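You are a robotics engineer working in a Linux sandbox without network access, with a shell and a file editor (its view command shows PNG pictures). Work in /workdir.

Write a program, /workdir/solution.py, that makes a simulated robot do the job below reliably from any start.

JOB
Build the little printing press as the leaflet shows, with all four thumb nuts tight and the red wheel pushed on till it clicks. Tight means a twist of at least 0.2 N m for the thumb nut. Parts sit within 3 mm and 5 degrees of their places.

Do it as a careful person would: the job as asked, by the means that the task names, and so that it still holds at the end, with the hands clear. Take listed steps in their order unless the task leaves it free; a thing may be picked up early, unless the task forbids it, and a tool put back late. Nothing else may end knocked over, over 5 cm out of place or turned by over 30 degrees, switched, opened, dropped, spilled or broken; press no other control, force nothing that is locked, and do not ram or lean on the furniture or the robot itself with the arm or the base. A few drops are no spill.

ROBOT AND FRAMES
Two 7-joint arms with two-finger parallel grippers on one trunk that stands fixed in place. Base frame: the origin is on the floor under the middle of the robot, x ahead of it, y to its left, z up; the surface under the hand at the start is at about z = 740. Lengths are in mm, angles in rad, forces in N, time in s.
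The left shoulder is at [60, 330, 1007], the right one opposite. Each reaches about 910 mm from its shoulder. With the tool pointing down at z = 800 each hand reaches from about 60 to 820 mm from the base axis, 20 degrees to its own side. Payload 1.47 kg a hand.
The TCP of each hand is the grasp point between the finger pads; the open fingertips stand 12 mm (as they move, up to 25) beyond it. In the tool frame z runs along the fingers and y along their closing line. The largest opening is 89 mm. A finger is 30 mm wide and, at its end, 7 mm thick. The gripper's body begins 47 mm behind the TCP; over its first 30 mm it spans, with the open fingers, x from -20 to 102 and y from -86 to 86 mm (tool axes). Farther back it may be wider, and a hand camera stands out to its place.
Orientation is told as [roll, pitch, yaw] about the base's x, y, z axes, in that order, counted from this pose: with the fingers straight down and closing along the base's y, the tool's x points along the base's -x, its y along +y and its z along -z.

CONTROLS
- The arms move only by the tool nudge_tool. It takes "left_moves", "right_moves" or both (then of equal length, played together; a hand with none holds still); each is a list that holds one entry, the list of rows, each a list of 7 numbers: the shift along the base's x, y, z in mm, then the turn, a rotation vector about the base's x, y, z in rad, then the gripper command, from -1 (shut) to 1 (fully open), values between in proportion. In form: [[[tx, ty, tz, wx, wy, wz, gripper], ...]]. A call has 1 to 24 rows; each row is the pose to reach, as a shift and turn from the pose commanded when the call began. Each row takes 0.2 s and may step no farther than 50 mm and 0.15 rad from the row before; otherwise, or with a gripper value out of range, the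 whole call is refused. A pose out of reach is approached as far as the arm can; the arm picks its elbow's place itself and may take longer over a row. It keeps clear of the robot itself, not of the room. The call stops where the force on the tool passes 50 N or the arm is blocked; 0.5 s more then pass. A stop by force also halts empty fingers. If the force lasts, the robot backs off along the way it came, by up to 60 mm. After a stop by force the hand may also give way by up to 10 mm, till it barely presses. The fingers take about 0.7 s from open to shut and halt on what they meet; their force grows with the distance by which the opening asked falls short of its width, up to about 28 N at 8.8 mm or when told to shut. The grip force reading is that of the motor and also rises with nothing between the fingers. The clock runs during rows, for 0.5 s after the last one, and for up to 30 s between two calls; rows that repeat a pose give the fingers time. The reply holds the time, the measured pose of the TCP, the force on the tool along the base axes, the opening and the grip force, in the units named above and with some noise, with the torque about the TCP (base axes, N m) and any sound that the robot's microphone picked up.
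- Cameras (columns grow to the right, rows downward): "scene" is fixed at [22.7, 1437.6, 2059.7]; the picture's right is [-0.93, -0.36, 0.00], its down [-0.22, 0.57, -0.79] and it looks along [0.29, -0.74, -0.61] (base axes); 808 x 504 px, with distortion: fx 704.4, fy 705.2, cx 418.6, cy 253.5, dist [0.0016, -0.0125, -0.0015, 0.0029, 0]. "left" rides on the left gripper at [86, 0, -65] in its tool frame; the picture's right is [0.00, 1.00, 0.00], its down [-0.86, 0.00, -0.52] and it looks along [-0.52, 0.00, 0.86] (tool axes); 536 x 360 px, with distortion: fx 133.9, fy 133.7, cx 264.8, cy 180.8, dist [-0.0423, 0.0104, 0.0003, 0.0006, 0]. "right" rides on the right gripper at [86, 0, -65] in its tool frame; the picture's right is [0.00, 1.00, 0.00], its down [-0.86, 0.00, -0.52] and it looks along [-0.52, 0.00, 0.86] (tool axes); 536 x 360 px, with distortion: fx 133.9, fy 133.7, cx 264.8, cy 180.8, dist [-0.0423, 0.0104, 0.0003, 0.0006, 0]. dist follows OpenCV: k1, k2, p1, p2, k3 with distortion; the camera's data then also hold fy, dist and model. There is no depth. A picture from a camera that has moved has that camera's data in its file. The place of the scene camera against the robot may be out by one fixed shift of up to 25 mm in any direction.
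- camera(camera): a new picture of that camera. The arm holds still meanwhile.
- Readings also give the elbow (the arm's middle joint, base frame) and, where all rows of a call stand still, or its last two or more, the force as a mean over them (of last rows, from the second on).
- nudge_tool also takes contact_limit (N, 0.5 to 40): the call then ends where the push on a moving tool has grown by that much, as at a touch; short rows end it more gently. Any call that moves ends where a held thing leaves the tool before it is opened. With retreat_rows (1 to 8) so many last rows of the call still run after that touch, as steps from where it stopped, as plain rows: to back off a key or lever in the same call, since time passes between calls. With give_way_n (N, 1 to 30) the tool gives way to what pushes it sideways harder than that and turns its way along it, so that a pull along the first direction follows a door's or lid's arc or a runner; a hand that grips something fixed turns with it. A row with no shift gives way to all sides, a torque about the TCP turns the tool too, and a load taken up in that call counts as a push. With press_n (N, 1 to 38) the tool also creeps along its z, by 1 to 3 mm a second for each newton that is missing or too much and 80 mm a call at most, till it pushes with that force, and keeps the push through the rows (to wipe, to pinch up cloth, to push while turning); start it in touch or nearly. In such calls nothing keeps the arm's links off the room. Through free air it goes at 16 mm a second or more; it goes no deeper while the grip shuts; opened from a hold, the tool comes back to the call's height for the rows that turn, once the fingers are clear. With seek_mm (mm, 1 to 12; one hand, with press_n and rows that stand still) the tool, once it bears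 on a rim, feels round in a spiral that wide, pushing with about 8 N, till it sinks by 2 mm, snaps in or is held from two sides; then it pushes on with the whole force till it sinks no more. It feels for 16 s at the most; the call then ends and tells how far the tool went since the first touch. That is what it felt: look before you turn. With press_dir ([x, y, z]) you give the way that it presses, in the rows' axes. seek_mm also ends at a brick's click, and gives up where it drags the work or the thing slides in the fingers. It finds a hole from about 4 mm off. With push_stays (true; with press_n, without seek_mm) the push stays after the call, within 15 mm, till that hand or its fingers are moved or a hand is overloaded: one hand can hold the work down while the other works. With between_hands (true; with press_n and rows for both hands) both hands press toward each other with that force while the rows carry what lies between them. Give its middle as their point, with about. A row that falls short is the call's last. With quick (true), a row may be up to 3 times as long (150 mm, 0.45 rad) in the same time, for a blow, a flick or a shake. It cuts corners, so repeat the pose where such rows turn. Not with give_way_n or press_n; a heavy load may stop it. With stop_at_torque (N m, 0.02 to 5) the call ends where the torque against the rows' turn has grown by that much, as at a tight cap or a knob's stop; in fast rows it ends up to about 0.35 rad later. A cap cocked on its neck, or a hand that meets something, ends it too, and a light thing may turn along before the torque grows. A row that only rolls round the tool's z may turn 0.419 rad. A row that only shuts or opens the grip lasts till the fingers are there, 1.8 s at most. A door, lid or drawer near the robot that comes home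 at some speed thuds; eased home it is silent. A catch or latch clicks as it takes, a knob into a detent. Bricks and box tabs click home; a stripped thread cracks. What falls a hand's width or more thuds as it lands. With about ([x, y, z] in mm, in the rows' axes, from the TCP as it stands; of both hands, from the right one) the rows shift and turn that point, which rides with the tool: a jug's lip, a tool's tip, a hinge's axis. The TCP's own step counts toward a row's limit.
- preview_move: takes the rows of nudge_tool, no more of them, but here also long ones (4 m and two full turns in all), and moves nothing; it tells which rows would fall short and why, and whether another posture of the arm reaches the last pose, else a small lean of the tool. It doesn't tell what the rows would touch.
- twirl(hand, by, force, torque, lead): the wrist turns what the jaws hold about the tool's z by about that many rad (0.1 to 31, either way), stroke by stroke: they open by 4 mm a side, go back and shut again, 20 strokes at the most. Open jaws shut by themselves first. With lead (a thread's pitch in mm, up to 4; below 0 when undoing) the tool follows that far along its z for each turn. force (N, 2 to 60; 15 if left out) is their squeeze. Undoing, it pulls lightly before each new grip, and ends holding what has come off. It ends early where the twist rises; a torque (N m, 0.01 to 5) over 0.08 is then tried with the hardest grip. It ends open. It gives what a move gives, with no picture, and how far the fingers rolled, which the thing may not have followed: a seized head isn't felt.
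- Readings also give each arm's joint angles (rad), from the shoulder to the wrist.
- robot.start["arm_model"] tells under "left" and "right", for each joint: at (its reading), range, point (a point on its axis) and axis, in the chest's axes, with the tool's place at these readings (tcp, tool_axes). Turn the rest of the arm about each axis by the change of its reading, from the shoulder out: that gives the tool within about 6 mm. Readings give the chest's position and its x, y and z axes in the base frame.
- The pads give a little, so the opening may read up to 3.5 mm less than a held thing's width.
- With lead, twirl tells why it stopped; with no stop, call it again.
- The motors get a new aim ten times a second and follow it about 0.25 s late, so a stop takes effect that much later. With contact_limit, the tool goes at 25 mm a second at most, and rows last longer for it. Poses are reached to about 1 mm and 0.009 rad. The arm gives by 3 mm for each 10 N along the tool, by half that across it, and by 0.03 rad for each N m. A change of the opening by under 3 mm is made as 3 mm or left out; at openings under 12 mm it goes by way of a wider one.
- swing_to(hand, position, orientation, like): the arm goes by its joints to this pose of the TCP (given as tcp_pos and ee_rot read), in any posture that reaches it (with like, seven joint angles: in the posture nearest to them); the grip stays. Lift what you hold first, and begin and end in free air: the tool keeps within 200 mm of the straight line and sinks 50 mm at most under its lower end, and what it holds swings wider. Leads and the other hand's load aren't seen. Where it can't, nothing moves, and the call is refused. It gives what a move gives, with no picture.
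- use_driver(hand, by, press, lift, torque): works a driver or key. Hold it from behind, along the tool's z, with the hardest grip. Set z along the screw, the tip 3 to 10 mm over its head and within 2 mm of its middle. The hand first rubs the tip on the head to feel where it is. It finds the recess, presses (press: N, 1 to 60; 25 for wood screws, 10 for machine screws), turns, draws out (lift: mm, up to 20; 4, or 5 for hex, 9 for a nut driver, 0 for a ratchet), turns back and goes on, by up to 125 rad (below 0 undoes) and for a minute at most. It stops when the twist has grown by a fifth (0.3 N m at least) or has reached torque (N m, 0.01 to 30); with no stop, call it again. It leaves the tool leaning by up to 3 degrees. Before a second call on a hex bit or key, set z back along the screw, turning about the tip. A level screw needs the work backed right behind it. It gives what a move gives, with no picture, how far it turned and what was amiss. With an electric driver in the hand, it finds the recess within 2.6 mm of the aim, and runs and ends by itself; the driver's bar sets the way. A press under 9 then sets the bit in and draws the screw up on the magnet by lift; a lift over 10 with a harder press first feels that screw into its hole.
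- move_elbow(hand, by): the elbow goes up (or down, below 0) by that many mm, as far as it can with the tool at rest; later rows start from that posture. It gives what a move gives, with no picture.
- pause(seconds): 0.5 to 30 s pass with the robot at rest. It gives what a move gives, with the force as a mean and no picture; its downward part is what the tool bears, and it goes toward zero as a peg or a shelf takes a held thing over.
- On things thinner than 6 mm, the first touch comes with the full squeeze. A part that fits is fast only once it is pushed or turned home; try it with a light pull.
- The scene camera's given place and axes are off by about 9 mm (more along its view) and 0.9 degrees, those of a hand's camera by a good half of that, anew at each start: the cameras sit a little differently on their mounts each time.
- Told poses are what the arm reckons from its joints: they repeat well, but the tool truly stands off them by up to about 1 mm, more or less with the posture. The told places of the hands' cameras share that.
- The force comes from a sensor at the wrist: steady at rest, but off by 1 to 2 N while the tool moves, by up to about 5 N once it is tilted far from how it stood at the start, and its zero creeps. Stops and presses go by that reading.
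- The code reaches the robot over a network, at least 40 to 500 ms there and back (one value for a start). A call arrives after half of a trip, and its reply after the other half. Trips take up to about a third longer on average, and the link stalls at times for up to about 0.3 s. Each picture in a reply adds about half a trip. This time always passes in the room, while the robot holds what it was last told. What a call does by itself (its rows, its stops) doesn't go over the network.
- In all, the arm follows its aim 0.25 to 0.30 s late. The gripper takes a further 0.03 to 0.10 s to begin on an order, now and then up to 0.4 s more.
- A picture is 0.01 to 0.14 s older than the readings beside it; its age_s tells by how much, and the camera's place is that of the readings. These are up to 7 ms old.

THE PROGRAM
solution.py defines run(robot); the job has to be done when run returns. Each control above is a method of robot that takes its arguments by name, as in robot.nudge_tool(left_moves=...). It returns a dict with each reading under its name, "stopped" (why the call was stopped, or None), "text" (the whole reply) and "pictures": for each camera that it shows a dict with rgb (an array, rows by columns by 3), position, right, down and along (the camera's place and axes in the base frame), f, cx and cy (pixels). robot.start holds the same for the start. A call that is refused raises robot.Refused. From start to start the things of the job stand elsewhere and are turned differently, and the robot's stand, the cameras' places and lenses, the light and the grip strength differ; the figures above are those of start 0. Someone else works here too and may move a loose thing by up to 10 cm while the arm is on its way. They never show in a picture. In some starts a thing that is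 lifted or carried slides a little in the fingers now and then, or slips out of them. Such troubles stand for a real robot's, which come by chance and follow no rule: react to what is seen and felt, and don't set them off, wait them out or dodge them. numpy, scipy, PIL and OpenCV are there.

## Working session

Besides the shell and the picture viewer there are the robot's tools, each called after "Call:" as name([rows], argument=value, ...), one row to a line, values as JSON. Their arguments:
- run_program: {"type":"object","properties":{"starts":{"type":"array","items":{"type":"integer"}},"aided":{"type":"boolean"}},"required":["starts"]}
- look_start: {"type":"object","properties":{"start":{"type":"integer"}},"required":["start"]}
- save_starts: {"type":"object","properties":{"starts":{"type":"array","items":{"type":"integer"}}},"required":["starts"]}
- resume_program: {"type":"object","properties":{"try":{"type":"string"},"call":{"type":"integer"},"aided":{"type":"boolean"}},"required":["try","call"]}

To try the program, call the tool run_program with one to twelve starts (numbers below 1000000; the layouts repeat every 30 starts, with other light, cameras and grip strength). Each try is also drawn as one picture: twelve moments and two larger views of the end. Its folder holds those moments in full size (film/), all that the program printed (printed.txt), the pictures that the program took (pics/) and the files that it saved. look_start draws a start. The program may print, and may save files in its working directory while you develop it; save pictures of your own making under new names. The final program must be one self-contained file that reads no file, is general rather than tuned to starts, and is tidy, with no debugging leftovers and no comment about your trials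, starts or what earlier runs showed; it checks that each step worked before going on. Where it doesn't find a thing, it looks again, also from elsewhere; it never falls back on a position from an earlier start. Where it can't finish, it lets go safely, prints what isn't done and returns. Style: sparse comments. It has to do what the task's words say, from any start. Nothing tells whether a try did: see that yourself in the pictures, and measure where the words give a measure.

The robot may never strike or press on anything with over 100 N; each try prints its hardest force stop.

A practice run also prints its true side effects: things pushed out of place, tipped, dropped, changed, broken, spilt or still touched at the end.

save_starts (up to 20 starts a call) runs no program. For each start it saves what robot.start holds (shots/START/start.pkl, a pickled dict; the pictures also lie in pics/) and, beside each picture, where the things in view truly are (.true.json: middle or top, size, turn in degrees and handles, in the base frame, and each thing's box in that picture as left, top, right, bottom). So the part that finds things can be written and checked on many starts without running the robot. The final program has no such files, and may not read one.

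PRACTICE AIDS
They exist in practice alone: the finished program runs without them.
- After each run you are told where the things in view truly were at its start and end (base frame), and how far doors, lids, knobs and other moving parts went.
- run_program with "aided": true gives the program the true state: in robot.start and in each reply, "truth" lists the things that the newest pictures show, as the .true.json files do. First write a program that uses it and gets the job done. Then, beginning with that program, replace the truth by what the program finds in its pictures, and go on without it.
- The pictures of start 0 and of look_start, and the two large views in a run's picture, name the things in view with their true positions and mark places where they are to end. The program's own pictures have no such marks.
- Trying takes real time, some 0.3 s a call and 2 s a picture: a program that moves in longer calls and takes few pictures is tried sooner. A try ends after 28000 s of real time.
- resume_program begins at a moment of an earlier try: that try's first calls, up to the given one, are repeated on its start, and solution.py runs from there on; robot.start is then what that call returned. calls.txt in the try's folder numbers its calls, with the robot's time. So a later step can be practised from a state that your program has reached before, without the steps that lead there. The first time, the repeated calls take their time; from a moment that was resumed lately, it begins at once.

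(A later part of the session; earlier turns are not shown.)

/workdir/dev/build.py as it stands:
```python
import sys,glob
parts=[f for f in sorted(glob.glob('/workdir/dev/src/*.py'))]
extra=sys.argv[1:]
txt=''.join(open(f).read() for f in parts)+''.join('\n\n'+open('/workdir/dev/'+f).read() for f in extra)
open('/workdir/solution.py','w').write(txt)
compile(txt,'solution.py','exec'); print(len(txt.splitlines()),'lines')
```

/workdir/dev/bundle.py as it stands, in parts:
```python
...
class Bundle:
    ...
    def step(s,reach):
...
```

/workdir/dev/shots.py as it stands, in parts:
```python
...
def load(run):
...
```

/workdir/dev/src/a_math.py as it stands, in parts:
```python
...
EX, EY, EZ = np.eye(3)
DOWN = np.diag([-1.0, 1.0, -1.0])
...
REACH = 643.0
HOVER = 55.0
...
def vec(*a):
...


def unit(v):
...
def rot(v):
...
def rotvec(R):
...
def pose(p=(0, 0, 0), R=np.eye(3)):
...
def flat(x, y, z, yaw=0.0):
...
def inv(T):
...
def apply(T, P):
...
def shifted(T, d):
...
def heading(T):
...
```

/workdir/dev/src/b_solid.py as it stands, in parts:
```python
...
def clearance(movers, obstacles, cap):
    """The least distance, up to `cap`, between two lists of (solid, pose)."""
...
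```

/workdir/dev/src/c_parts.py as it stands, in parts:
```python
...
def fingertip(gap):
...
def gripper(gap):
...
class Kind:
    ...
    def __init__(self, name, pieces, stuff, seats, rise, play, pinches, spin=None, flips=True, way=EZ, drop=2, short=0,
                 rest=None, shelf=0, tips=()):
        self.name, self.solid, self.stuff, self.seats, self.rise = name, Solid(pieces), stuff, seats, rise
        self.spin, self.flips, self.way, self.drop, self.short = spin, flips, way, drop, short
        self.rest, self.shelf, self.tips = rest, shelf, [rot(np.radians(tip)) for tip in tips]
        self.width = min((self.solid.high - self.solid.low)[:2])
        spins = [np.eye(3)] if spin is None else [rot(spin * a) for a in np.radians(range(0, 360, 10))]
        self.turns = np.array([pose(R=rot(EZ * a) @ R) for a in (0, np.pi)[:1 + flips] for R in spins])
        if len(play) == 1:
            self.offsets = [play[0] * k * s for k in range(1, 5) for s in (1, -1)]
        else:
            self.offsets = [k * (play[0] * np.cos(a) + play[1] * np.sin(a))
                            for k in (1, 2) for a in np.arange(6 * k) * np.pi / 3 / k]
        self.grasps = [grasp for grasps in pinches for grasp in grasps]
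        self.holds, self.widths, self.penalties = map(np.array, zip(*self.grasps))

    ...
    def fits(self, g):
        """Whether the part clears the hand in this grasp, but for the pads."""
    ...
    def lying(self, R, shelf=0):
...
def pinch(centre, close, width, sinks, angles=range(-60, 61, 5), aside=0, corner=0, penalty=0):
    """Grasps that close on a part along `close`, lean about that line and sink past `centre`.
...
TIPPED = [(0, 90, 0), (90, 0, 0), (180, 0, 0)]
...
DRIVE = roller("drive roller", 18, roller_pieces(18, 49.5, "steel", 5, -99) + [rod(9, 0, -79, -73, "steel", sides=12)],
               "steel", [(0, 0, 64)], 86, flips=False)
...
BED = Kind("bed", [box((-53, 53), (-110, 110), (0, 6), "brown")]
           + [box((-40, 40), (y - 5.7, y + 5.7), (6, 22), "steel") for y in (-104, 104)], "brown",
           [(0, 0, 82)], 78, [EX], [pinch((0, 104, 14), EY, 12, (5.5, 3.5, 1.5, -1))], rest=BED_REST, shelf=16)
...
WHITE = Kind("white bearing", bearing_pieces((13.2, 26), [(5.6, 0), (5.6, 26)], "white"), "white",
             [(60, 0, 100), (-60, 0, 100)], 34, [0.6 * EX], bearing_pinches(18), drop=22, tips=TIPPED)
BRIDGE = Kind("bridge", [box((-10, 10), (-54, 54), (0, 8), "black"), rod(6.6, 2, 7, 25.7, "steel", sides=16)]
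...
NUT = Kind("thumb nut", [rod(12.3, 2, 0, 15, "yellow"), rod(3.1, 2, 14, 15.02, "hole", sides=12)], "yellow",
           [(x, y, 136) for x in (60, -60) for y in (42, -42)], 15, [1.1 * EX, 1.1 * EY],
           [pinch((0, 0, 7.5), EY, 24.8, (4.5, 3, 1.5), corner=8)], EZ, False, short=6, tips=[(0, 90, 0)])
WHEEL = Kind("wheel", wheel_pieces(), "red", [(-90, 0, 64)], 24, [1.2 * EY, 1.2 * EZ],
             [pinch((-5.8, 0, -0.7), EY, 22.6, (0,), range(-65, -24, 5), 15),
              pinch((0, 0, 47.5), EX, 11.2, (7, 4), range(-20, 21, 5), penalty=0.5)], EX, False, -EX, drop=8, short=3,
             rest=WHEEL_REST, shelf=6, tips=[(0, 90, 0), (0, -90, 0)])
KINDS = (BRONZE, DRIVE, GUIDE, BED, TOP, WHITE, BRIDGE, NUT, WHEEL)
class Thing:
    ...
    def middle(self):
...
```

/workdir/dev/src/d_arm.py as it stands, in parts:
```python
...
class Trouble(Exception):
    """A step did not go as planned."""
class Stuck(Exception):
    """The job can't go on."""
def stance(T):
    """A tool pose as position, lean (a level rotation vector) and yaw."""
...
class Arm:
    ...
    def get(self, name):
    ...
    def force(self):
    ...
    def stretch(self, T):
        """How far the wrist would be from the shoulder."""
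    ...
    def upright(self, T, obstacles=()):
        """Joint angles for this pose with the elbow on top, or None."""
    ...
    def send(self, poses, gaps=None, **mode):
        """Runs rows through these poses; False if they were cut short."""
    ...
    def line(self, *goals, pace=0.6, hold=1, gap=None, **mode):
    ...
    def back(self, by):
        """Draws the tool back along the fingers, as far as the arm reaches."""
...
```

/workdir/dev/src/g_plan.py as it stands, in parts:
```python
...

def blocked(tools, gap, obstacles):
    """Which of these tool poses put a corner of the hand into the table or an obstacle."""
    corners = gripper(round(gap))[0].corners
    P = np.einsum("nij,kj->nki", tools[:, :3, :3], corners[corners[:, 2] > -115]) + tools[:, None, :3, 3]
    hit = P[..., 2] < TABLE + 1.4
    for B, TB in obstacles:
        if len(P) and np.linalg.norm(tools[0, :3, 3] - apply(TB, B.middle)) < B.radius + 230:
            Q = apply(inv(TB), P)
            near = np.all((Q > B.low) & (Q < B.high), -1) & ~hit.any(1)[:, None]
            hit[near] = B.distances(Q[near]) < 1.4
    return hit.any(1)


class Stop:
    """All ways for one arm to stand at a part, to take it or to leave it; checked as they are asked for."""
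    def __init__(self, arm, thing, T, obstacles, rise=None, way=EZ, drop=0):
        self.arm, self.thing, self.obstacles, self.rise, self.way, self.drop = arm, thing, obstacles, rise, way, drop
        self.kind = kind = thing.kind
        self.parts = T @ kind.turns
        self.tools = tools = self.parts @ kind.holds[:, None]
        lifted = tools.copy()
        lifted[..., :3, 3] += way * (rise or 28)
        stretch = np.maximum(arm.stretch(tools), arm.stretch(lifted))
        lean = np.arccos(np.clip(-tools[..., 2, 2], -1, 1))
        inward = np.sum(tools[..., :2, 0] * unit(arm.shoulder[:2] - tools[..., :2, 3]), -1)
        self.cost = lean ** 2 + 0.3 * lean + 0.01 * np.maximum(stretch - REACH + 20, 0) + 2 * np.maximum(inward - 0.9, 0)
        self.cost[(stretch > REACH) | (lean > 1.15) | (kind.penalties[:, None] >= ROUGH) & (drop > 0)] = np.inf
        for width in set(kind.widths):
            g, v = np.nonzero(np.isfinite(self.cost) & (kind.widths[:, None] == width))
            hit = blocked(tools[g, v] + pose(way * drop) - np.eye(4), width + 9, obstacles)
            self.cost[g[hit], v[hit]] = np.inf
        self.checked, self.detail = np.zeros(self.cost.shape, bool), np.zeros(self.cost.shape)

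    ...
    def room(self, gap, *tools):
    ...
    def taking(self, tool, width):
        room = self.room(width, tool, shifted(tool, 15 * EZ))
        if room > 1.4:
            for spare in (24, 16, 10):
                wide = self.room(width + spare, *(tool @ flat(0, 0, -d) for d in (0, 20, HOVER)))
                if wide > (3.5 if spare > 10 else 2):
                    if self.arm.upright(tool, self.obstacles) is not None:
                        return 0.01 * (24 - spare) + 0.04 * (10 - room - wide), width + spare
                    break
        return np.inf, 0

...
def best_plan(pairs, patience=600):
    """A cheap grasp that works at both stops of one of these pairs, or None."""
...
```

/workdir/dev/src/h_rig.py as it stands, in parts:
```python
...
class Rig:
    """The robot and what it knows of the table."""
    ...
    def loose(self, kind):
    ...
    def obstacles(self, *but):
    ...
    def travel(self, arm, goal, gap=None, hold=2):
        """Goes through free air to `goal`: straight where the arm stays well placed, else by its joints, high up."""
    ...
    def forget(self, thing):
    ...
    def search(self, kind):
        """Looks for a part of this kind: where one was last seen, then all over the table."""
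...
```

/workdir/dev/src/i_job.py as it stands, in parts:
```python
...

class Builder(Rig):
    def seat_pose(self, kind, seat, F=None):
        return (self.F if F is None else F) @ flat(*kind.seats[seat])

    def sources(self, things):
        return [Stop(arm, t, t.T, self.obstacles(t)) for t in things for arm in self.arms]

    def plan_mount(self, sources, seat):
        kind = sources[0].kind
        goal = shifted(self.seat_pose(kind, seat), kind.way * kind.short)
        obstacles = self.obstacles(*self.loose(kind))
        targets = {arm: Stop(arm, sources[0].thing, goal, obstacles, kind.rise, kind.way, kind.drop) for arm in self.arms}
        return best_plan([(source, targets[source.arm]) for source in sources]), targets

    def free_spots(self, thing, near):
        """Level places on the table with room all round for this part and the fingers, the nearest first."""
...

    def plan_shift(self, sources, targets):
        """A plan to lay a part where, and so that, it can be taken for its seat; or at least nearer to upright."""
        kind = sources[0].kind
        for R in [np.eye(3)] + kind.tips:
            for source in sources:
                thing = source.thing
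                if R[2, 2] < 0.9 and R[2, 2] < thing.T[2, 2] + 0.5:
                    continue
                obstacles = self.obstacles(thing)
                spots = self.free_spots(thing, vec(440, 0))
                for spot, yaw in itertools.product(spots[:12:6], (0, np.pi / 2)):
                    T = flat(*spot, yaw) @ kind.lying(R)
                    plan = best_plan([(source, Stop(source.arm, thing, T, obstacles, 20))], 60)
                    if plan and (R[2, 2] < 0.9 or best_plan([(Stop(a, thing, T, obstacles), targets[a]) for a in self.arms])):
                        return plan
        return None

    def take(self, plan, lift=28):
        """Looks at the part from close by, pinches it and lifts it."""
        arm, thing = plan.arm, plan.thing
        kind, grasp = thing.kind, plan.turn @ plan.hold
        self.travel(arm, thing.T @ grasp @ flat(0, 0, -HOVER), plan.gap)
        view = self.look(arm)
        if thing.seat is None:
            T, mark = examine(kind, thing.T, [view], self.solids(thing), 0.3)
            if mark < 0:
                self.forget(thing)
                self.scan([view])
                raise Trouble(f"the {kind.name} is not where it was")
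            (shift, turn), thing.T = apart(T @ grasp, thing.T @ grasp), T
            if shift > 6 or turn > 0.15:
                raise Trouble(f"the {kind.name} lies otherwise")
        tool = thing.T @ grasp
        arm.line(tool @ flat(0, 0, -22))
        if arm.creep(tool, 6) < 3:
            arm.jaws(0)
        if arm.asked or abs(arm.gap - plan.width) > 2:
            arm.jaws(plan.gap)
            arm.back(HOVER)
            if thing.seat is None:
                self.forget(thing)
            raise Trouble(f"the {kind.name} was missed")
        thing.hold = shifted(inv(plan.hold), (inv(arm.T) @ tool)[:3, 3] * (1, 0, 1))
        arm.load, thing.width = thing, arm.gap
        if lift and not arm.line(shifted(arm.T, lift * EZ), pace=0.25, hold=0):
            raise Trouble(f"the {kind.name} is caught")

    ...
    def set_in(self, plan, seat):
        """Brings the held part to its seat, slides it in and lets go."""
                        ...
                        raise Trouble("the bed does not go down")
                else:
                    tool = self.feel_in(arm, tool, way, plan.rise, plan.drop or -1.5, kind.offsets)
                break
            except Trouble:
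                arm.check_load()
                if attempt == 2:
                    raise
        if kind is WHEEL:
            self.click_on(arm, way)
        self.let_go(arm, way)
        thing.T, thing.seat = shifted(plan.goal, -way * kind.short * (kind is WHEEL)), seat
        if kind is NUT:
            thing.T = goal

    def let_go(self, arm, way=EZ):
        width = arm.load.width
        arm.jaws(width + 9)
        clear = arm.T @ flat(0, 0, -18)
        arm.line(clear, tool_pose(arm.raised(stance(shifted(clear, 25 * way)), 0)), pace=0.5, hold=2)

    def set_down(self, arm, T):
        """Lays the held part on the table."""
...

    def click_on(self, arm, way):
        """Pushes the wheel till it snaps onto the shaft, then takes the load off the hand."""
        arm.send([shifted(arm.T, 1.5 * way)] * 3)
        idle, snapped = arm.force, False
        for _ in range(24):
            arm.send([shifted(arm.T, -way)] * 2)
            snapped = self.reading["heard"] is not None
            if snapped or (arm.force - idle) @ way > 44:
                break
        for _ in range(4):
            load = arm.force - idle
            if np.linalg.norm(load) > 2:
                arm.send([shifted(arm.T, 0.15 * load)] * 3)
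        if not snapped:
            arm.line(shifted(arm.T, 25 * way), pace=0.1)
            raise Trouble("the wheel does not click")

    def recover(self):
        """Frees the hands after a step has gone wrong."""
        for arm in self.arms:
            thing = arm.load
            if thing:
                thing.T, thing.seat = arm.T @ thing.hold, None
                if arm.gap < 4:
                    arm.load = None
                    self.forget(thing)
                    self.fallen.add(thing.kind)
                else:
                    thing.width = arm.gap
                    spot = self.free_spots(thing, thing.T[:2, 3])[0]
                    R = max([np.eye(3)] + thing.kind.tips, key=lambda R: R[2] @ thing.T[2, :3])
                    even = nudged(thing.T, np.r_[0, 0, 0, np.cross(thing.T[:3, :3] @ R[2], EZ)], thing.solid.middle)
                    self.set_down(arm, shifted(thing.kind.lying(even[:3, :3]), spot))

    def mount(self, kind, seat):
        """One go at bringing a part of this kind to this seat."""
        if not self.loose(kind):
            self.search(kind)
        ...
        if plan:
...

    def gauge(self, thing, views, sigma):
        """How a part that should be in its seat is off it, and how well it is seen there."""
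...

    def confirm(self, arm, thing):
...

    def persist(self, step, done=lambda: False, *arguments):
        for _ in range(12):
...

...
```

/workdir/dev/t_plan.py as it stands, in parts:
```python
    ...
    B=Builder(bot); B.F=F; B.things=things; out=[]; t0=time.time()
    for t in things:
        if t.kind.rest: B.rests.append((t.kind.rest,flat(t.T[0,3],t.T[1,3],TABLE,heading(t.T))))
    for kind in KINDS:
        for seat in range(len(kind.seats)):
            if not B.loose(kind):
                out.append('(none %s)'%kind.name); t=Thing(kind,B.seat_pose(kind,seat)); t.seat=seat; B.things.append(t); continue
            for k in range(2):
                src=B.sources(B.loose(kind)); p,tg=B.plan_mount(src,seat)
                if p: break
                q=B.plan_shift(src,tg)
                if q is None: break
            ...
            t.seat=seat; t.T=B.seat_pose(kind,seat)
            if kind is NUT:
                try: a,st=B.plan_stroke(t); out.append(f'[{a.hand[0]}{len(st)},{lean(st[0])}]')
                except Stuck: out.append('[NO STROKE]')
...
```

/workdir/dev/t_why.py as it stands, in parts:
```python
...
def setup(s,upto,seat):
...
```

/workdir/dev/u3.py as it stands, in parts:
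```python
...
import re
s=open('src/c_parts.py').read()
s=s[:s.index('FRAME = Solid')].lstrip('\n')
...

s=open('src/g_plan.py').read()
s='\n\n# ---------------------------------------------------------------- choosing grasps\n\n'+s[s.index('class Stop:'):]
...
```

```bash
cd /workdir/dev; export OMP_NUM_THREADS=1 OPENBLAS_NUM_THREADS=1; python - <<'E'
p='src/c_parts.py'; s=open(p).read()
s=s.replace('''range(-65, -24, 5), 15),
''','''range(-65, -24, 5), 15),
              pinch((-5.8, 0, -0.7), EY, 22.6, (0,), range(-20, -4, 5), 15, penalty=0.6),
''')
open(p,'w').write(s)
p='src/g_plan.py'; s=open(p).read()
s=s.replace('''def blocked(''','''def over(tool, height):
    """The tool raised as nearly straight up as may be with the part staying midway between the fingers."""
    return shifted(tool, height * unit(EZ - tool[2, 1] * tool[:3, 1]))


def blocked(''')
s=s.replace("*(tool @ flat(0, 0, -d) for d in (0, 20, HOVER))","*(over(tool, d) for d in (0, 20, 38, HOVER))")
s=s.replace("way * (rise or 28)","way * (rise or HOVER)")
open(p,'w').write(s)
p='src/i_job.py'; s=open(p).read()
s=s.replace("self.travel(arm, thing.T @ grasp @ flat(0, 0, -HOVER), plan.gap)","self.travel(arm, over(thing.T @ grasp, HOVER), plan.gap)")
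s=s.replace("arm.line(tool @ flat(0, 0, -22))","arm.line(over(tool, 22))")
s=s.replace("            arm.back(HOVER)\n            if thing.seat","            arm.line(over(tool, HOVER))\n            if thing.seat")
open(p,'w').write(s)
E
(python t_plan.py 1 3 9 12 > o0.txt 2>&1 & python t_plan.py 16 19 26 10 > o1.txt 2>&1; wait); cat o0.txt o1.txt
```

```text
1 [ 650. -150.] br:r0/0d2.0 br:r0/0d2.0 dr:r5/5 gu:l0/10 gu:l5/30 be:r0/0 to:r14/10 wh:r0/0d19.0 shift-r wh:r0/0d19.0 br:r0/0 br:r0/0 th:r0/0 [r19,0] th:r0/0 [r19,0] th:r0/0 [r19,0] (none thumb nut) wh:l27/25 10
3 [ 650. -100.] br:r5/5d4.0 br:r0/0d2.0 dr:l5/11 gu:l0/0 gu:l5/21 be:r0/0 to:l5/11 wh:r5/5d19.0 wh:l5/5d19.0 br:r0/0d2.0 br:r0/0 th:r5/5 [r19,8] th:r0/0 [r19,0] th:l0/0 [l19,0] NO PLAN thumb nut[array([ 786., -109.])] [r19,0] wh:l25/25 20
9 [650.   0.] br:r15/15d36.0 br:r0/0d2.0 dr:l0/0 gu:l0/0 gu:l0/10 be:r0/0 to:l0/0 wh:l15/15d19.0 (none white bearing) br:l10/10w13.4 br:l0/0 th:l10/10 [l18,8] th:r10/10 [r18,8] th:l0/0 [l19,0] th:l0/0 [l19,0] wh:l20/50d8.0w11.2 16
12 [ 700. -100.] br:r30/30d36.0 shift-l br:r0/0d2.0 dr:l10/22d2.0 gu:l5/11 gu:l5/40 be:r10/10 to:l15/18 wh:r10/10d19.0w30 wh:r0/0d19.0 br:r10/10w13.4 br:r0/0 th:r15/15 [r8,24] th:r10/10 [r12,8] th:r0/0 [r19,0] th:r5/5 [r19,0] wh:l27/25 18
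16 [650. 100.] br:l5/5d4.0 br:r0/0d2.0 dr:l0/0 gu:l0/0 gu:l0/0 be:r0/0 to:l0/0 wh:l5/5d19.0 wh:r0/0d19.0 br:l0/0d2.0 br:r0/0 th:l0/0 [l19,0] th:l10/10 [l19,8] th:l0/0 [l19,0] NO PLAN thumb nut[array([791., 119.])] [l19,0] wh:l25/25 13
19 [700. -50.] br:r35/35d36.0 br:r0/0d2.0 dr:l10/14 gu:l0/10 gu:l5/30 be:r10/10 to:l10/14 wh:r15/15d19.0w30 wh:l10/10d19.0 br:r15/15w13.4 br:r0/0 th:r15/15 [l11,24] th:r10/10 [r13,16] th:l0/0 [l19,0] th:l10/10 [r19,0] wh:l22/10 11
26 [ 650. -150.] br:r0/0d2.0 shift-r br:r0/0d2.0 dr:r0/0 gu:l0/10 gu:l5/30 be:r0/0 to:r5/5 wh:r0/0d19.0 wh:r10/10d19.0w30 br:r0/0 br:r10/10 th:r5/5 [r19,0] th:r0/0 [r19,0] th:r0/0 [r19,0] th:r0/0 [r19,0] wh:l25/25 16
10 [ 650. -200.] br:r0/0d2.0 br:r5/5d28.0 dr:r5/5 gu:l5/11 shift-l gu:r0/0 be:r0/0 to:r14/10 wh:r0/0d19.0 (none white bearing) br:r0/0 br:r0/0 th:r0/0 [r19,0] th:r0/0 [r19,0] th:r0/0 [r19,0] th:l20/20 [r19,0] wh:l40/5 13
```

```bash
cd /workdir/dev; export OMP_NUM_THREADS=1 OPENBLAS_NUM_THREADS=1; cat > t_dbg.py <<'E'
from t_why import *
for s,kind,xy in ((3,NUT,(786,-109)),(16,NUT,(791,119))):
  for stage in (kind,):
    B=setup(s,stage,3); t=Thing(NUT,flat(*xy,740)); obs=B.obstacles(*B.loose(NUT))
    for arm in B.arms:
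        st=Stop(arm,t,t.T,obs); c=Counter(); ex=[]
        for g,v in zip(*np.nonzero(np.isfinite(st.cost))):
            if not kind.fits(g): c['fits']+=1; continue
            tool,w=st.tools[g,v],kind.widths[g]
            r=[st.room(w,tool),st.room(w,shifted(tool,15*EZ))]+[st.room(w+10,over(tool,d)) for d in (0,20,38,HOVER)]
            print(s,arm.hand,np.degrees(stance(tool)[3:]).round(),np.round(r,1),round(arm.stretch(tool)),round(arm.stretch(over(tool,55))), arm.upright(tool,obs) is not None)
E
python t_dbg.py
```

```text
3 right [39. -7. 80.] [ 1.5  2.   1.4  1.4  1.5 -0.7] 627 624 True
3 right [  39.   -7. -100.] [ 1.5  4.6  1.4  1.4  1.5 -0.7] 627 624 True
3 right [34. -6. 80.] [ 1.   5.   1.5  2.4  2.4 -0. ] 631 630 True
3 right [  34.   -6. -100.] [ 1.   5.   1.5  2.4  2.4 -0. ] 631 630 True
3 right [34. -6. 80.] [ 1.8  5.   1.8  2.2  2.2 -0.5] 631 629 True
3 right [  34.   -6. -100.] [ 2.3  5.   2.2  2.2  2.2 -0.5] 631 629 True
3 right [30. -5. 80.] [1.4 5.  1.9 3.3 3.3 0.1] 636 636 True
3 right [  30.   -5. -100.] [1.4 5.  1.9 3.3 3.3 0.1] 636 636 True
3 right [30. -5. 80.] [ 2.7  5.   3.2  3.2  3.2 -0.4] 636 635 True
3 right [  30.   -5. -100.] [ 2.7  5.   3.2  3.2  3.2 -0.4] 636 635 True
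3 right [25. -4. 80.] [ 1.8  5.   2.3  4.3  4.3 -0.1] 642 643 True
3 right [  25.   -4. -100.] [ 1.8  5.   2.3  4.3  4.3 -0.1] 642 643 True
3 right [25. -4. 80.] [ 3.2  5.   3.7  4.2  3.4 -0.5] 642 643 True
3 right [  25.   -4. -100.] [ 3.2  5.   3.7  4.2  4.  -0.5] 642 643 True
3 right [  19.   -7. -110.] [-3.4 -3.4 -3.4 -3.4 -2.1 -1.9] 637 638 True
3 right [  15.  -13. -130.] [-19.2 -15.3 -19.2 -14.1  -6.5  -2.3] 617 617 True
3 right [  19.   -7. -110.] [-3.4 -3.4 -3.4 -3.4 -2.1 -2.1] 637 638 True
3 right [  19.   -7. -110.] [-3.4 -3.4 -3.4 -3.4 -2.1 -1.9] 637 638 True
3 right [  15.  -13. -130.] [-19.2 -15.3 -19.2 -14.1  -6.5  -2.3] 617 617 True
3 right [  19.   -7. -110.] [-3.4 -3.4 -3.4 -3.4 -2.1 -2.1] 637 638 True
3 right [  25.   -4. -100.] [ 1.8  5.   2.3  4.3  4.3 -0.1] 642 643 True
3 right [25. -4. 80.] [ 1.8  5.   2.3  4.3  4.3 -0.1] 642 643 True
3 right [  25.   -4. -100.] [ 3.2  5.   3.7  4.2  4.  -0.5] 642 643 True
3 right [25. -4. 80.] [ 3.2  5.   3.7  4.2  3.4 -0.5] 642 643 True
3 right [  30.   -5. -100.] [1.4 5.  1.9 3.3 3.3 0.1] 636 636 True
3 right [30. -5. 80.] [1.4 5.  1.9 3.3 3.3 0.1] 636 636 True
3 right [  30.   -5. -100.] [ 2.7  5.   3.2  3.2  3.2 -0.4] 636 635 True
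3 right [30. -5. 80.] [ 2.7  5.   3.2  3.2  3.2 -0.4] 636 635 True
3 right [  34.   -6. -100.] [ 1.   5.   1.5  2.4  2.4 -0. ] 631 630 True
3 right [34. -6. 80.] [ 1.   5.   1.5  2.4  2.4 -0. ] 631 630 True
3 right [  34.   -6. -100.] [ 2.3  5.   2.2  2.2  2.2 -0.5] 631 629 True
3 right [34. -6. 80.] [ 1.8  5.   1.8  2.2  2.2 -0.5] 631 629 True
3 right [  39.   -7. -100.] [ 1.5  4.6  1.4  1.4  1.5 -0.7] 627 624 True
3 right [39. -7. 80.] [ 1.5  2.   1.4  1.4  1.5 -0.7] 627 624 True
16 left [-44.  -8. 100.] [-24.  -12.9 -24.  -11.6  -9.8  -0.7] 628 625 True
16 left [-34.  -6. 100.] [-12.5  -8.3 -12.5  -6.2   3.6   4.1] 635 634 True
16 left [-34.  -6. 100.] [-12.   -7.4 -12.   -6.2   3.6   4.1] 635 633 True
16 left [-33. -12. 110.] [-5.2 -2.5 -5.2 -1.8  1.1 -1.8] 613 611 True
16 left [-28. -10. -70.] [-0.8  1.8 -0.8  1.8  1.8 -0.2] 621 620 True
16 left [-28. -10. -70.] [ 0.7  2.3  0.7  2.3  1.7 -0.6] 620 620 True
16 left [-23.  -9. 110.] [1.6 4.7 1.6 4.7 3.5 0.3] 630 630 True
16 left [-22. -13. 120.] [-6.  -6.  -6.  -6.  -4.5 -3.7] 616 616 True
16 left [-19. -16. 130.] [-18.1 -15.  -18.1 -15.  -14.1  -7.7] 605 604 True
16 left [-22. -13. 120.] [-6.  -6.  -6.  -6.  -4.5 -3.7] 616 615 True
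16 left [-19. -16. 130.] [-18.1 -15.  -18.1 -15.  -14.1  -7.7] 604 603 True
16 left [-19.  -7. 110.] [2.3 4.7 2.8 4.7 4.  3. ] 640 641 True
16 left [-19.  -7. -70.] [ 1.   1.9  1.5  2.   2.4 -0.2] 636 637 True
16 left [-17. -10. -60.] [-6.  -6.  -6.  -6.  -5.9 -3.7] 624 624 True
16 left [-19.  -7. 110.] [ 1.   4.7  1.5  4.4  2.6 -0.2] 636 637 True
16 left [-17. -10. 120.] [-6.  -6.  -6.  -6.  -3.7 -3.7] 624 624 True
16 left [-15. -13. 130.] [-16.  -15.  -16.  -14.9 -12.6  -6.3] 613 614 True
16 left [-19.  -7. 110.] [3.7 4.7 4.2 4.7 3.8 2.7] 640 641 True
16 left [-19.  -7. 110.] [2.3 4.7 2.8 4.7 4.  3. ] 640 641 True
16 left [-19.  -7. 110.] [ 1.   4.7  1.5  4.4  2.6 -0.2] 636 637 True
16 left [-17. -10. 120.] [-6.  -6.  -6.  -6.  -3.7 -3.7] 624 624 True
16 left [-15. -13. 130.] [-16.  -15.  -16.  -14.9 -12.6  -6.3] 613 614 True
16 left [-19.  -7. -70.] [ 1.   1.9  1.5  2.   2.4 -0.2] 636 637 True
16 left [-17. -10. -60.] [-6.  -6.  -6.  -6.  -5.9 -3.7] 624 624 True
16 left [-19.  -7. 110.] [3.7 4.7 4.2 4.7 3.8 2.7] 640 641 True
16 left [-23.  -9. 110.] [1.6 4.7 1.6 4.7 3.5 0.3] 630 630 True
16 left [-22. -12. 120.] [-6.  -6.  -6.  -6.  -4.5 -3.7] 616 616 True
16 left [-19. -16. 130.] [-18.1 -15.  -18.1 -15.  -14.1  -7.7] 605 604 True
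16 left [-22. -12. 120.] [-6.  -6.  -6.  -6.  -4.5 -3.7] 616 615 True
16 left [-19. -16. 130.] [-18.1 -15.  -18.1 -15.  -14.1  -7.7] 604 603 True
16 left [-28. -10. -70.] [-0.8  1.8 -0.8  1.8  1.8 -0.2] 621 620 True
16 left [-28. -10. -70.] [ 0.7  2.3  0.7  2.3  1.7 -0.6] 620 620 True
16 left [-34.  -6. 100.] [-12.5  -8.3 -12.5  -6.2   3.6   4.1] 635 634 True
16 left [-34.  -6. 100.] [-12.   -7.4 -12.   -6.2   3.6   4.1] 635 633 True
16 left [-33. -12. 110.] [-5.2 -2.5 -5.2 -1.8  1.1 -1.8] 613 611 True
16 left [-44.  -8. 100.] [-24.  -12.9 -24.  -11.6  -9.8  -0.7] 628 625 True
```

```bash
cd /workdir/dev; export OMP_NUM_THREADS=1 OPENBLAS_NUM_THREADS=1; python - <<'E'
p='src/c_parts.py'; s=open(p).read()
s=s.replace("np.radians(range(0, 360, 10))]","np.radians(range(0, 360, 6))]")
open(p,'w').write(s)

p='src/i_job.py'; s=open(p).read()
# shift planning: targets optional
old=s[s.index("    def plan_shift("):s.index("    def take(")]
new='''    def plan_shift(self, sources, targets=None):
        """A plan to lay a part where, and so that, it can be taken for its seat; or at least nearer to upright."""
        kind = sources[0].kind
        for R in [np.eye(3)] + kind.tips:
            for source in sorted(sources, key=lambda source: source.cost.min()):
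                thing = source.thing
                if np.isinf(source.cost.min()) or R[2, 2] < min(0.9, thing.T[2, 2] + 0.5):
                    continue
                obstacles = self.obstacles(thing)
                spots = self.free_spots(thing, vec(420, 0))
                for spot, yaw in itertools.product(spots[:12:6], (0, np.pi / 2)):
                    T = flat(*spot, yaw) @ kind.lying(R)
                    plan = best_plan([(source, Stop(source.arm, thing, T, obstacles, 20))])
                    if plan and (R[2, 2] < 0.9 or not targets
                                 or best_plan([(Stop(a, thing, T, obstacles), targets[a]) for a in self.arms])):
                        return plan
        return None

'''
s=s.replace(old,new)
old=s[s.index("        if kind is WHEEL:\n            self.click_on"):s.index("    def let_go(")]
new='''        self.let_go(arm, way)
        thing.T, thing.seat = goal if kind is NUT else plan.goal, seat

'''
s=s.replace(old,new)
old=s[s.index("    def click_on("):s.index("    def recover(")]
new='''    def plan_push(self, thing, point):
        """An arm and a tool pose with a corner of the shut fingertips at this point of a seated part."""
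        way, options = thing.kind.way, []
        for arm, lean, swing, sign in itertools.product(self.arms, np.radians(range(-65, 66, 5)), (0, 0.35, -0.35), (0, np.pi)):
            R = rot(EZ * swing) @ rot(EY * lean) @ DOWN @ rot(EZ * sign)
            tool = pose(point - R @ vec(-15 * np.sign(R[:, 0] @ way), 0, fingertip(0)), R)
            if lean and R[:, 2] @ way < -0.7 and arm.stretch(tool) < REACH - 4:
                inward = R[:2, 0] @ unit(arm.shoulder[:2] - point[:2])
                options.append((abs(lean) + abs(swing) + 0.3 * (arm is not self.busy) + 3 * max(inward - 0.7, 0), arm, tool))
        for _, arm, tool in sorted(options, key=lambda option: option[0]):
            hand = gripper(0)[0]
            if clearance([(hand, tool)], self.obstacles(thing), 3) > 1.5 and arm.upright(tool, self.obstacles()) is not None \\
                    and clearance([(hand, shifted(tool, 4 * way))], self.obstacles(), 3) > 1.5:
                return arm, tool
        raise Stuck(f"the {thing.kind.name} can't be pushed home")

    def push_home(self, thing):
        """Pushes a white bearing down, or the wheel on till it clicks, with the shut fingertips."""
        kind, way = thing.kind, thing.kind.way
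        home = self.seat_pose(kind, thing.seat)
        arm, tool = self.plan_push(thing, apply(home, kind.knob))
        self.travel(arm, shifted(tool, 25 * way), 0)
        idle, clicked = arm.force, False
        arm.creep(shifted(tool, -2 * way), 5)
        for _ in range(30):
            left, push = (arm.T - tool)[:3, 3] @ way, (arm.force - idle) @ way
            clicked = clicked or self.reading["heard"] is not None
            if clicked or push > (48 if kind is WHEEL else 8 if left < 1.5 else 20) or left < -4:
                break
            arm.send([shifted(arm.T, -way)] * 3)
        arm.line(shifted(arm.T, 25 * way), pace=0.3)
        if abs(left) > 2.5 or kind is WHEEL and not clicked:
            raise Trouble(f"the {kind.name} does not go home")
        thing.T = home

'''
s=s.replace(old,new)
old=s[s.index("    def mount("):s.index("    def gauge(")]
new='''    def shift(self, things, targets=None):
        """Moves one of these parts to a better place; False if none can be taken."""
        plan = self.plan_shift(self.sources(things), targets)
        if plan:
            self.take(plan)
            self.set_down(plan.arm, plan.goal)
        return plan is not None

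    def clear_behind(self):
        """Fetches small parts from behind the frame, while there is still room for the hand."""
        for thing in list(self.things):
            x, y, _ = apply(inv(self.F), thing.middle)
            if not thing.kind.rest and 0 < x < 190 and abs(y) < 110:
                self.shift([thing])

    def mount(self, kind, seat):
        """Brings a part of this kind to this seat."""
        for _ in range(4):
            if not self.loose(kind):
                self.search(kind)
            plan, targets = self.plan_mount(self.sources(self.loose(kind)), seat)
            if plan:
                self.take(plan)
                self.set_in(plan, seat)
                return self.confirm(plan.arm, plan.thing)
            if not self.shift(self.loose(kind), targets):
                break
        for thing in self.loose(kind):
            self.forget(thing)
        raise Trouble(f"no {kind.name} can be taken")

'''
s=s.replace(old,new)
old=s[s.index("    def persist("):]
new='''    def persist(self, step, *arguments):
        """Tries a step till it works."""
        for attempt in range(10):
            try:
                self.recover()
                return step(*arguments)
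            except Trouble as trouble:
                if attempt == 9:
                    raise Stuck(str(trouble))

    def seated(self, kind, seat):
        return next((t for t in self.things if t.kind is kind and t.seat == seat), None)

    def build(self):
        self.persist(self.survey)
        self.persist(self.clear_behind)
        while self.open:
            kind, seat = self.open[0]
            self.persist(self.mount, kind, seat)
            if kind is NUT:
                self.persist(self.tighten, self.seated(kind, seat))
            elif kind.knob is not None:
                self.persist(self.push_home, self.seated(kind, seat))
            self.open.pop(0)
        self.persist(self.centre_bed)


def run(robot):
    builder = Builder(robot)
    try:
        builder.build()
    except Stuck as reason:
        print(f"Not finished: {reason}.")
        print("Not done:", ", ".join(f"{kind.name} {seat + 1}" for kind, seat in builder.open) or "centring the bed")
    try:
        builder.persist(builder.park)
    except Stuck:
        print("The hands could not be cleared away.")
'''
s=s.replace(old,new)
s=s.replace('''class Builder(Rig):
''','''class Builder(Rig):
    def __init__(self, robot):
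        super().__init__(robot)
        self.open = [(kind, seat) for kind in KINDS for seat in range(len(kind.seats))]

''')
open(p,'w').write(s)

p='src/c_parts.py'; s=open(p).read()
s=s.replace("rest=None, shelf=0, tips=()):","rest=None, shelf=0, tips=(), knob=None):")
s=s.replace("self.drop, self.short = spin, flips, way, drop, short","self.drop, self.short, self.knob = spin, flips, way, drop, short, knob")
s=s.replace("drop=22, tips=TIPPED)","drop=22, tips=TIPPED, knob=(0, 0, 26))")
s=s.replace("tips=[(0, 90, 0), (0, -90, 0)])","tips=[(0, 90, 0), (0, -90, 0)], knob=(-11, 0, 0))")
open(p,'w').write(s)
E
cat > xlog.py <<'E'
import pickle, time, traceback
np.set_printoptions(suppress=True,linewidth=200,precision=2)
NAMES={'bronze bearing':'bronze bearing','drive roller':'drive roller','orange guide roller':'guide roller','brown press bed':'bed','dark top roller':'top roller','white bearing':'white bearing','black bridge':'bridge','thumb nut':'thumb nut','red hand wheel':'wheel'}
LOGF=open('log.txt','a'); X=dict(calls=0,rig=None,depth=0,tag='')
def log(*a):
    r=X['rig']; print(f"{X['calls']:4d} {r.reading['time_s'] if r else 0:6.0f} "+'  '*X['depth']+' '.join(str(x) for x in a),file=LOGF,flush=True)
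def dd(A,B): return np.r_[A[:3,3]-B[:3,3],np.degrees(rotvec(A[:3,:3]@B[:3,:3].T))].round(1)
def true_err(thing,T=None):
    c=[t for t in X['rig'].reading.get('truth',[]) if NAMES.get(t['name'])==thing.kind.name]
    if not c: return ''
    T=thing.T if T is None else T
    P=apply(T,thing.solid.corners); m=(P.min(0)+P.max(0))/2 if thing.kind is not DRIVE else apply(T,thing.solid.middle)
    t=min(c,key=lambda t:np.linalg.norm(t['centre']-m)); return f"truth-est {(t['centre']-m).round(1)}"
def show(a):
    if isinstance(a,Thing): return f"{a.kind.name}@{a.middle.round()}"
    if isinstance(a,Kind): return a.name
    if isinstance(a,Arm): return a.hand
    if isinstance(a,Plan):
        lean=lambda T:np.degrees(stance(T)[3:]).round()
        return f"<{a.arm.hand} {show(a.thing)} w{a.width} gap{a.gap:.0f} d{a.drop:.0f} {lean(a.thing.T@a.turn@a.hold)}->{lean(a.goal@a.hold)}>"
    if isinstance(a,(int,float,str)): return str(round(a,2) if isinstance(a,float) else a)
    return ''
def wrapm(cls,name,after=None,quiet=False):
    f=getattr(cls,name)
    def g(self,*a,**k):
        if not quiet: log(name,*filter(None,map(show,a))); X['depth']+=1
        old=X['tag']; X['tag']=name if not quiet else old
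        try:
            r=f(self,*a,**k)
            if after: after(self,r,*a)
            return r
        except (Trouble,Stuck) as e:
            if not getattr(e,'told',0): log('!!',type(e).__name__,e); e.told=1
            raise
        finally:
            X['tag']=old
            if not quiet: X['depth']-=1
    setattr(cls,name,g)
_call=Rig.call
def call(self,name,**k):
    X['rig']=self; X['calls']+=1
    r=_call(self,name,**k)
    st=r.get('stopped')
    if st and not('contact_limit' in k or 'stop_at_torque' in k) or 'out of reach' in r['text'] or r.get('heard'):
        log('..',name,'stop=',st,'heard=',r.get('heard'),'REACH' if 'out of reach' in r['text'] else '',[(a.hand,a.T[:3,3].round(),a.force.round()) for a in self.arms if a is self.busy])
    if name=='swing_to': log('swing',k['hand'])
    return r
Rig.call=call
_look=Rig.look
def look(self,arm):
    v=_look(self,arm); d=dict(self.reading); d.update(mount=arm.mount,F=self.F,things=[(t.kind.name,t.T,t.seat) for t in self.things],load=(arm.load.kind.name,arm.load.hold,arm.load.width) if arm.load else None)
    d['pictures']={arm.hand:d['pictures'][arm.hand]}
    pickle.dump(d,open(f"shot_{X['calls']:04d}_{arm.hand}_{X['tag']}.pkl",'wb')); return v
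Rig.look=look
def save_state(self):
    pickle.dump(dict(F=self.F,mounts=[a.mount for a in self.arms],asked=[a.asked for a in self.arms],busy=self.busy and self.busy.hand,things=[(t.kind.name,t.T,t.seat) for t in self.things],rests=[([k.name for k in KINDS if k.rest is S][0],T) for S,T in self.rests],open=[(k.name,s) for k,s in self.open],model=self.robot.start['arm_model'] if 'arm_model' in self.robot.start else None),open(f"state_{X['calls']:04d}.pkl",'wb'))
_persist=Builder.persist
def persist(self,step,*a):
    if self.F is not None and not any(arm.load for arm in self.arms): save_state(self)
    return _persist(self,step,*a)
Builder.persist=persist
wrapm(Rig,'survey',lambda s,r:log('F',s.F[:3,3],round(np.degrees(heading(s.F)),2),len(s.things),'things',[k.name for k in KINDS if len(s.loose(k))<len(k.seats)]))
wrapm(Rig,'search'); wrapm(Rig,'forget')
wrapm(Builder,'mount'); wrapm(Builder,'shift'); wrapm(Builder,'set_down'); wrapm(Builder,'set_in'); wrapm(Builder,'centre_bed',lambda s,r:log('bed',dd(s.seated(BED,0).T,s.seat_pose(BED,0)),true_err(s.seated(BED,0))))
wrapm(Builder,'take',lambda s,r,p,*a:log('held gap',p.arm.gap,true_err(p.thing)))
wrapm(Builder,'push_home',lambda s,r,t:log('pushed'))
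wrapm(Builder,'tighten',lambda s,r,t:log('tight'))
wrapm(Builder,'plan_stroke',lambda s,r,t:log('stroke',r[0].hand,len(r[1]),np.degrees(stance(r[1][0])[3:]).round()),True)
wrapm(Builder,'plan_push',lambda s,r,t,p:log('push',r[0].hand,np.degrees(stance(r[1])[3:]).round()),True)
wrapm(Builder,'gauge',lambda s,r,t,*a:log('gauge',r[0].round(1),round(r[1],2),np.round(r[2],1),true_err(t)),True)
wrapm(Builder,'recover',None,True)
_sl=Builder.sight_load
def sight_load(self,arm,view):
    h=arm.load.hold; r=_sl(self,arm,view); log('load',round(r,2),dd(arm.load.hold,h),true_err(arm.load)); return r
Builder.sight_load=sight_load
wrapm(Builder,'sight_frame',lambda s,r,v:log('frame',dd(r,s.F)[:3]),True)
_ex=examine
def examine(kind,T,views,others,doubt=1.0):
    r=_ex(kind,T,views,others,doubt)
    if X['tag']=='take' and doubt<1: log('examine',round(r[1],2),dd(r[0],T))
    return r
_creep=Arm.creep
def creep(self,goal,limit=4):
    f=self.force; r=_creep(self,goal,limit); log('creep',dd(self.T,goal)[:3],(self.force-f).round(1),'STOP' if self.rig.reading['stopped'] else ''); return r
Arm.creep=creep
_run=run
def run(robot):
    t0=time.process_time()
    try: _run(robot)
    except Exception: log(traceback.format_exc()); raise
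    log('end; cpu',round(time.process_time()-t0))
E
python build.py xlog.py; sed -i 's/q=B.plan_shift(src,tg)/q=B.plan_shift(src,tg)/' t_plan.py; python - <<'E'
p='/workdir/dev/t_plan.py'; s=open(p).read()
s=s.replace("    for kind in KINDS:\n","""    for t in things:
        x,y,_=apply(inv(F),t.middle)
        if not t.kind.rest and 0<x<190 and abs(y)<110:
            q=B.plan_shift(B.sources([t])); out.append('clear-'+t.kind.name[:2]+(' FAIL' if q is None else ''))
            if q: t.T=q.goal
    for kind in KINDS:
""",1)
s=s.replace("            if kind is NUT:\n","""            if kind.knob is not None:
                try: a,T=B.plan_push(t,apply(t.T,kind.knob)); out.append(f'[{a.hand[0]}{lean(T)}]')
                except Stuck: out.append('[NO PUSH]')
            if kind is NUT:
""")
open(p,'w').write(s)
E
(python t_plan.py 1 3 9 12 > o0.txt 2>&1 & python t_plan.py 16 19 26 14 > o1.txt 2>&1; wait); cat o0.txt o1.txt
```

```text
1645 lines
1 [ 650. -150.] clear-wh br:r0/0d2.0 br:r0/0d2.0 dr:r6/0 gu:l0/6 gu:l5/30 be:r0/0 to:l10/16 wh:r0/0d19.0 [r5] wh:r0/0d19.0 [r5] br:r0/0 br:r0/0 th:r0/0 [r19,0] th:r0/0 [r19,0] th:r0/0 [r19,0] (none thumb nut) wh:l26/25 [r50] 13
3 [ 650. -100.] clear-th br:r5/5d4.0 br:r0/0d2.0 dr:l10/12 gu:l0/0 gu:l5/24 be:r0/0 to:l5/13 wh:r5/5d19.0 [r5] wh:l5/5d19.0 [l5] br:r0/0d2.0 br:r0/0 th:r5/5 [r19,8] th:r0/0 [r19,0] th:l0/0 [l19,0] th:r0/0 [r19,0] wh:l25/25 [l50] 26
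9 [650.   0.] br:r15/15d36.0 br:r0/0d2.0 dr:l0/0 gu:l0/0 gu:l0/12 be:r0/0 to:l0/0 wh:l15/15d19.0 [l10] (none white bearing) br:l10/10w13.4 br:l0/0 th:l10/10 [l18,8] th:r10/10 [r18,8] th:l0/0 [l19,0] th:l0/0 [l19,0] wh:l22/46d8.0w11.2 [l65] 21
12 [ 700. -100.] br:r30/30d36.0 shift-r br:r0/0d2.0 dr:l10/21d2.0 gu:l5/8 gu:l5/36 be:r10/10 to:l15/19 wh:r10/10d19.0w30 [r15] wh:r0/0d19.0 [r5] br:r10/10w13.4 br:r0/0 th:r15/15 [r8,24] th:r10/10 [r12,8] th:r0/0 [r19,0] th:r5/5 [r19,0] wh:l26/25 [l60] 24
16 [650. 100.] clear-th br:l5/5d4.0 br:r0/0d2.0 dr:l0/0 gu:l0/0 gu:l0/0 be:r0/0 to:l0/0 wh:l5/5d19.0 [l5] wh:r0/0d19.0 [r5] br:l0/0d2.0 br:r0/0 th:l0/0 [l19,0] th:l10/10 [l19,8] th:l0/0 [l19,0] th:l0/0 [l19,0] wh:l25/25 [l55] 18
19 [700. -50.] br:r35/35d36.0 br:r0/0d2.0 dr:l10/12 gu:l0/6 gu:l5/24 be:r10/10 to:l10/16 wh:r15/15d19.0w30 [r15] wh:l10/10d19.0 [l20] br:r15/15w13.4 br:r0/0 th:r15/15 [l11,24] th:r10/10 [r13,16] th:l0/0 [l19,0] th:l10/10 [r19,0] wh:l21/10 [l60] 16
26 [ 650. -150.] clear-br br:r0/0d2.0 br:r0/0d2.0 dr:r0/0 gu:l0/6 gu:l5/30 be:r0/0 to:r6/0 wh:r0/0d19.0 [r5] wh:r10/10d19.0w30 [r5] br:r0/0 br:r10/10 th:r5/5 [r19,0] th:r0/0 [r19,0] th:r0/0 [r19,0] th:r0/0 [r19,0] wh:l25/25 [r50] 20
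14 [650.   0.] clear-br br:l15/15d36.0 br:l5/5d4.0 dr:l0/0 gu:l0/0 gu:l0/12 be:r0/0 to:l0/0 wh:l15/15d19.0 [l10] wh:r0/0d19.0 [r5] br:l10/10w13.4 br:l0/0 th:l10/10 [l18,8] th:r10/10 [r18,8] th:l0/0 [l19,0] (none thumb nut) wh:l25/25 [l65] 18
```

Call:
run_program(starts=[0], aided=true)

```text
start 0: the program ran to its end; ended at 1338 s after 544 calls; force stops 0; side effects: none; picture: runs/018_start0/film.png
truly, at the start (base frame, mm): bronze bearing middle [452.0, -98.0, 750.0], turned 0.0 degrees; white bearing middle [373.0, -361.0, 753.0], turned -21.0 degrees; black bridge middle [473.0, -328.0, 753.0], turned -170.0 degrees; bronze bearing middle [805.0, -234.0, 750.0], turned -43.0 degrees; white bearing middle [567.0, -285.0, 753.0], turned 48.0 degrees; black bridge middle [497.0, -472.0, 753.0], turned -180.0 degrees; drive roller middle [652.0, 123.0, 766.0], turned -74.0 degrees; dark top roller middle [645.0, 199.0, 768.0], turned -74.0 degrees; orange guide roller middle [626.0, 263.0, 757.0], turned -74.0 degrees; orange guide roller middle [613.0, 311.0, 757.0], turned -74.0 degrees; brown press bed middle [711.0, -419.0, 767.0], turned -85.0 degrees; thumb nut middle [485.0, -220.0, 747.0], turned 1.0 degrees; thumb nut middle [533.0, -144.0, 747.0], turned 125.0 degrees; thumb nut middle [781.0, 279.0, 747.0], turned -135.0 degrees; red hand wheel middle [816.0, -12.0, 798.0], turned -76.0 degrees
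truly, at the end (base frame, mm): white bearing middle [590.0, -99.0, 853.0], turned 90.0 degrees; black bridge middle [710.0, -100.0, 881.0], turned 90.0 degrees; black bridge middle [590.0, -100.0, 881.0], turned -90.0 degrees; dark top roller middle [651.0, -99.0, 848.0], turned 90.0 degrees; orange guide roller middle [651.0, -20.0, 813.0], turned 90.0 degrees; brown press bed middle [651.0, -100.0, 833.0], turned -90.0 degrees; thumb nut middle [710.0, -58.0, 883.0], turned -158.0 degrees; thumb nut middle [710.0, -142.0, 883.0], turned 49.0 degrees; thumb nut middle [590.0, -58.0, 883.0], turned -118.0 degrees; red hand wheel middle [816.0, -12.0, 798.0], turned -76.0 degrees
Not finished: no thumb nut can be taken.
Not done: thumb nut 4, wheel 1
```

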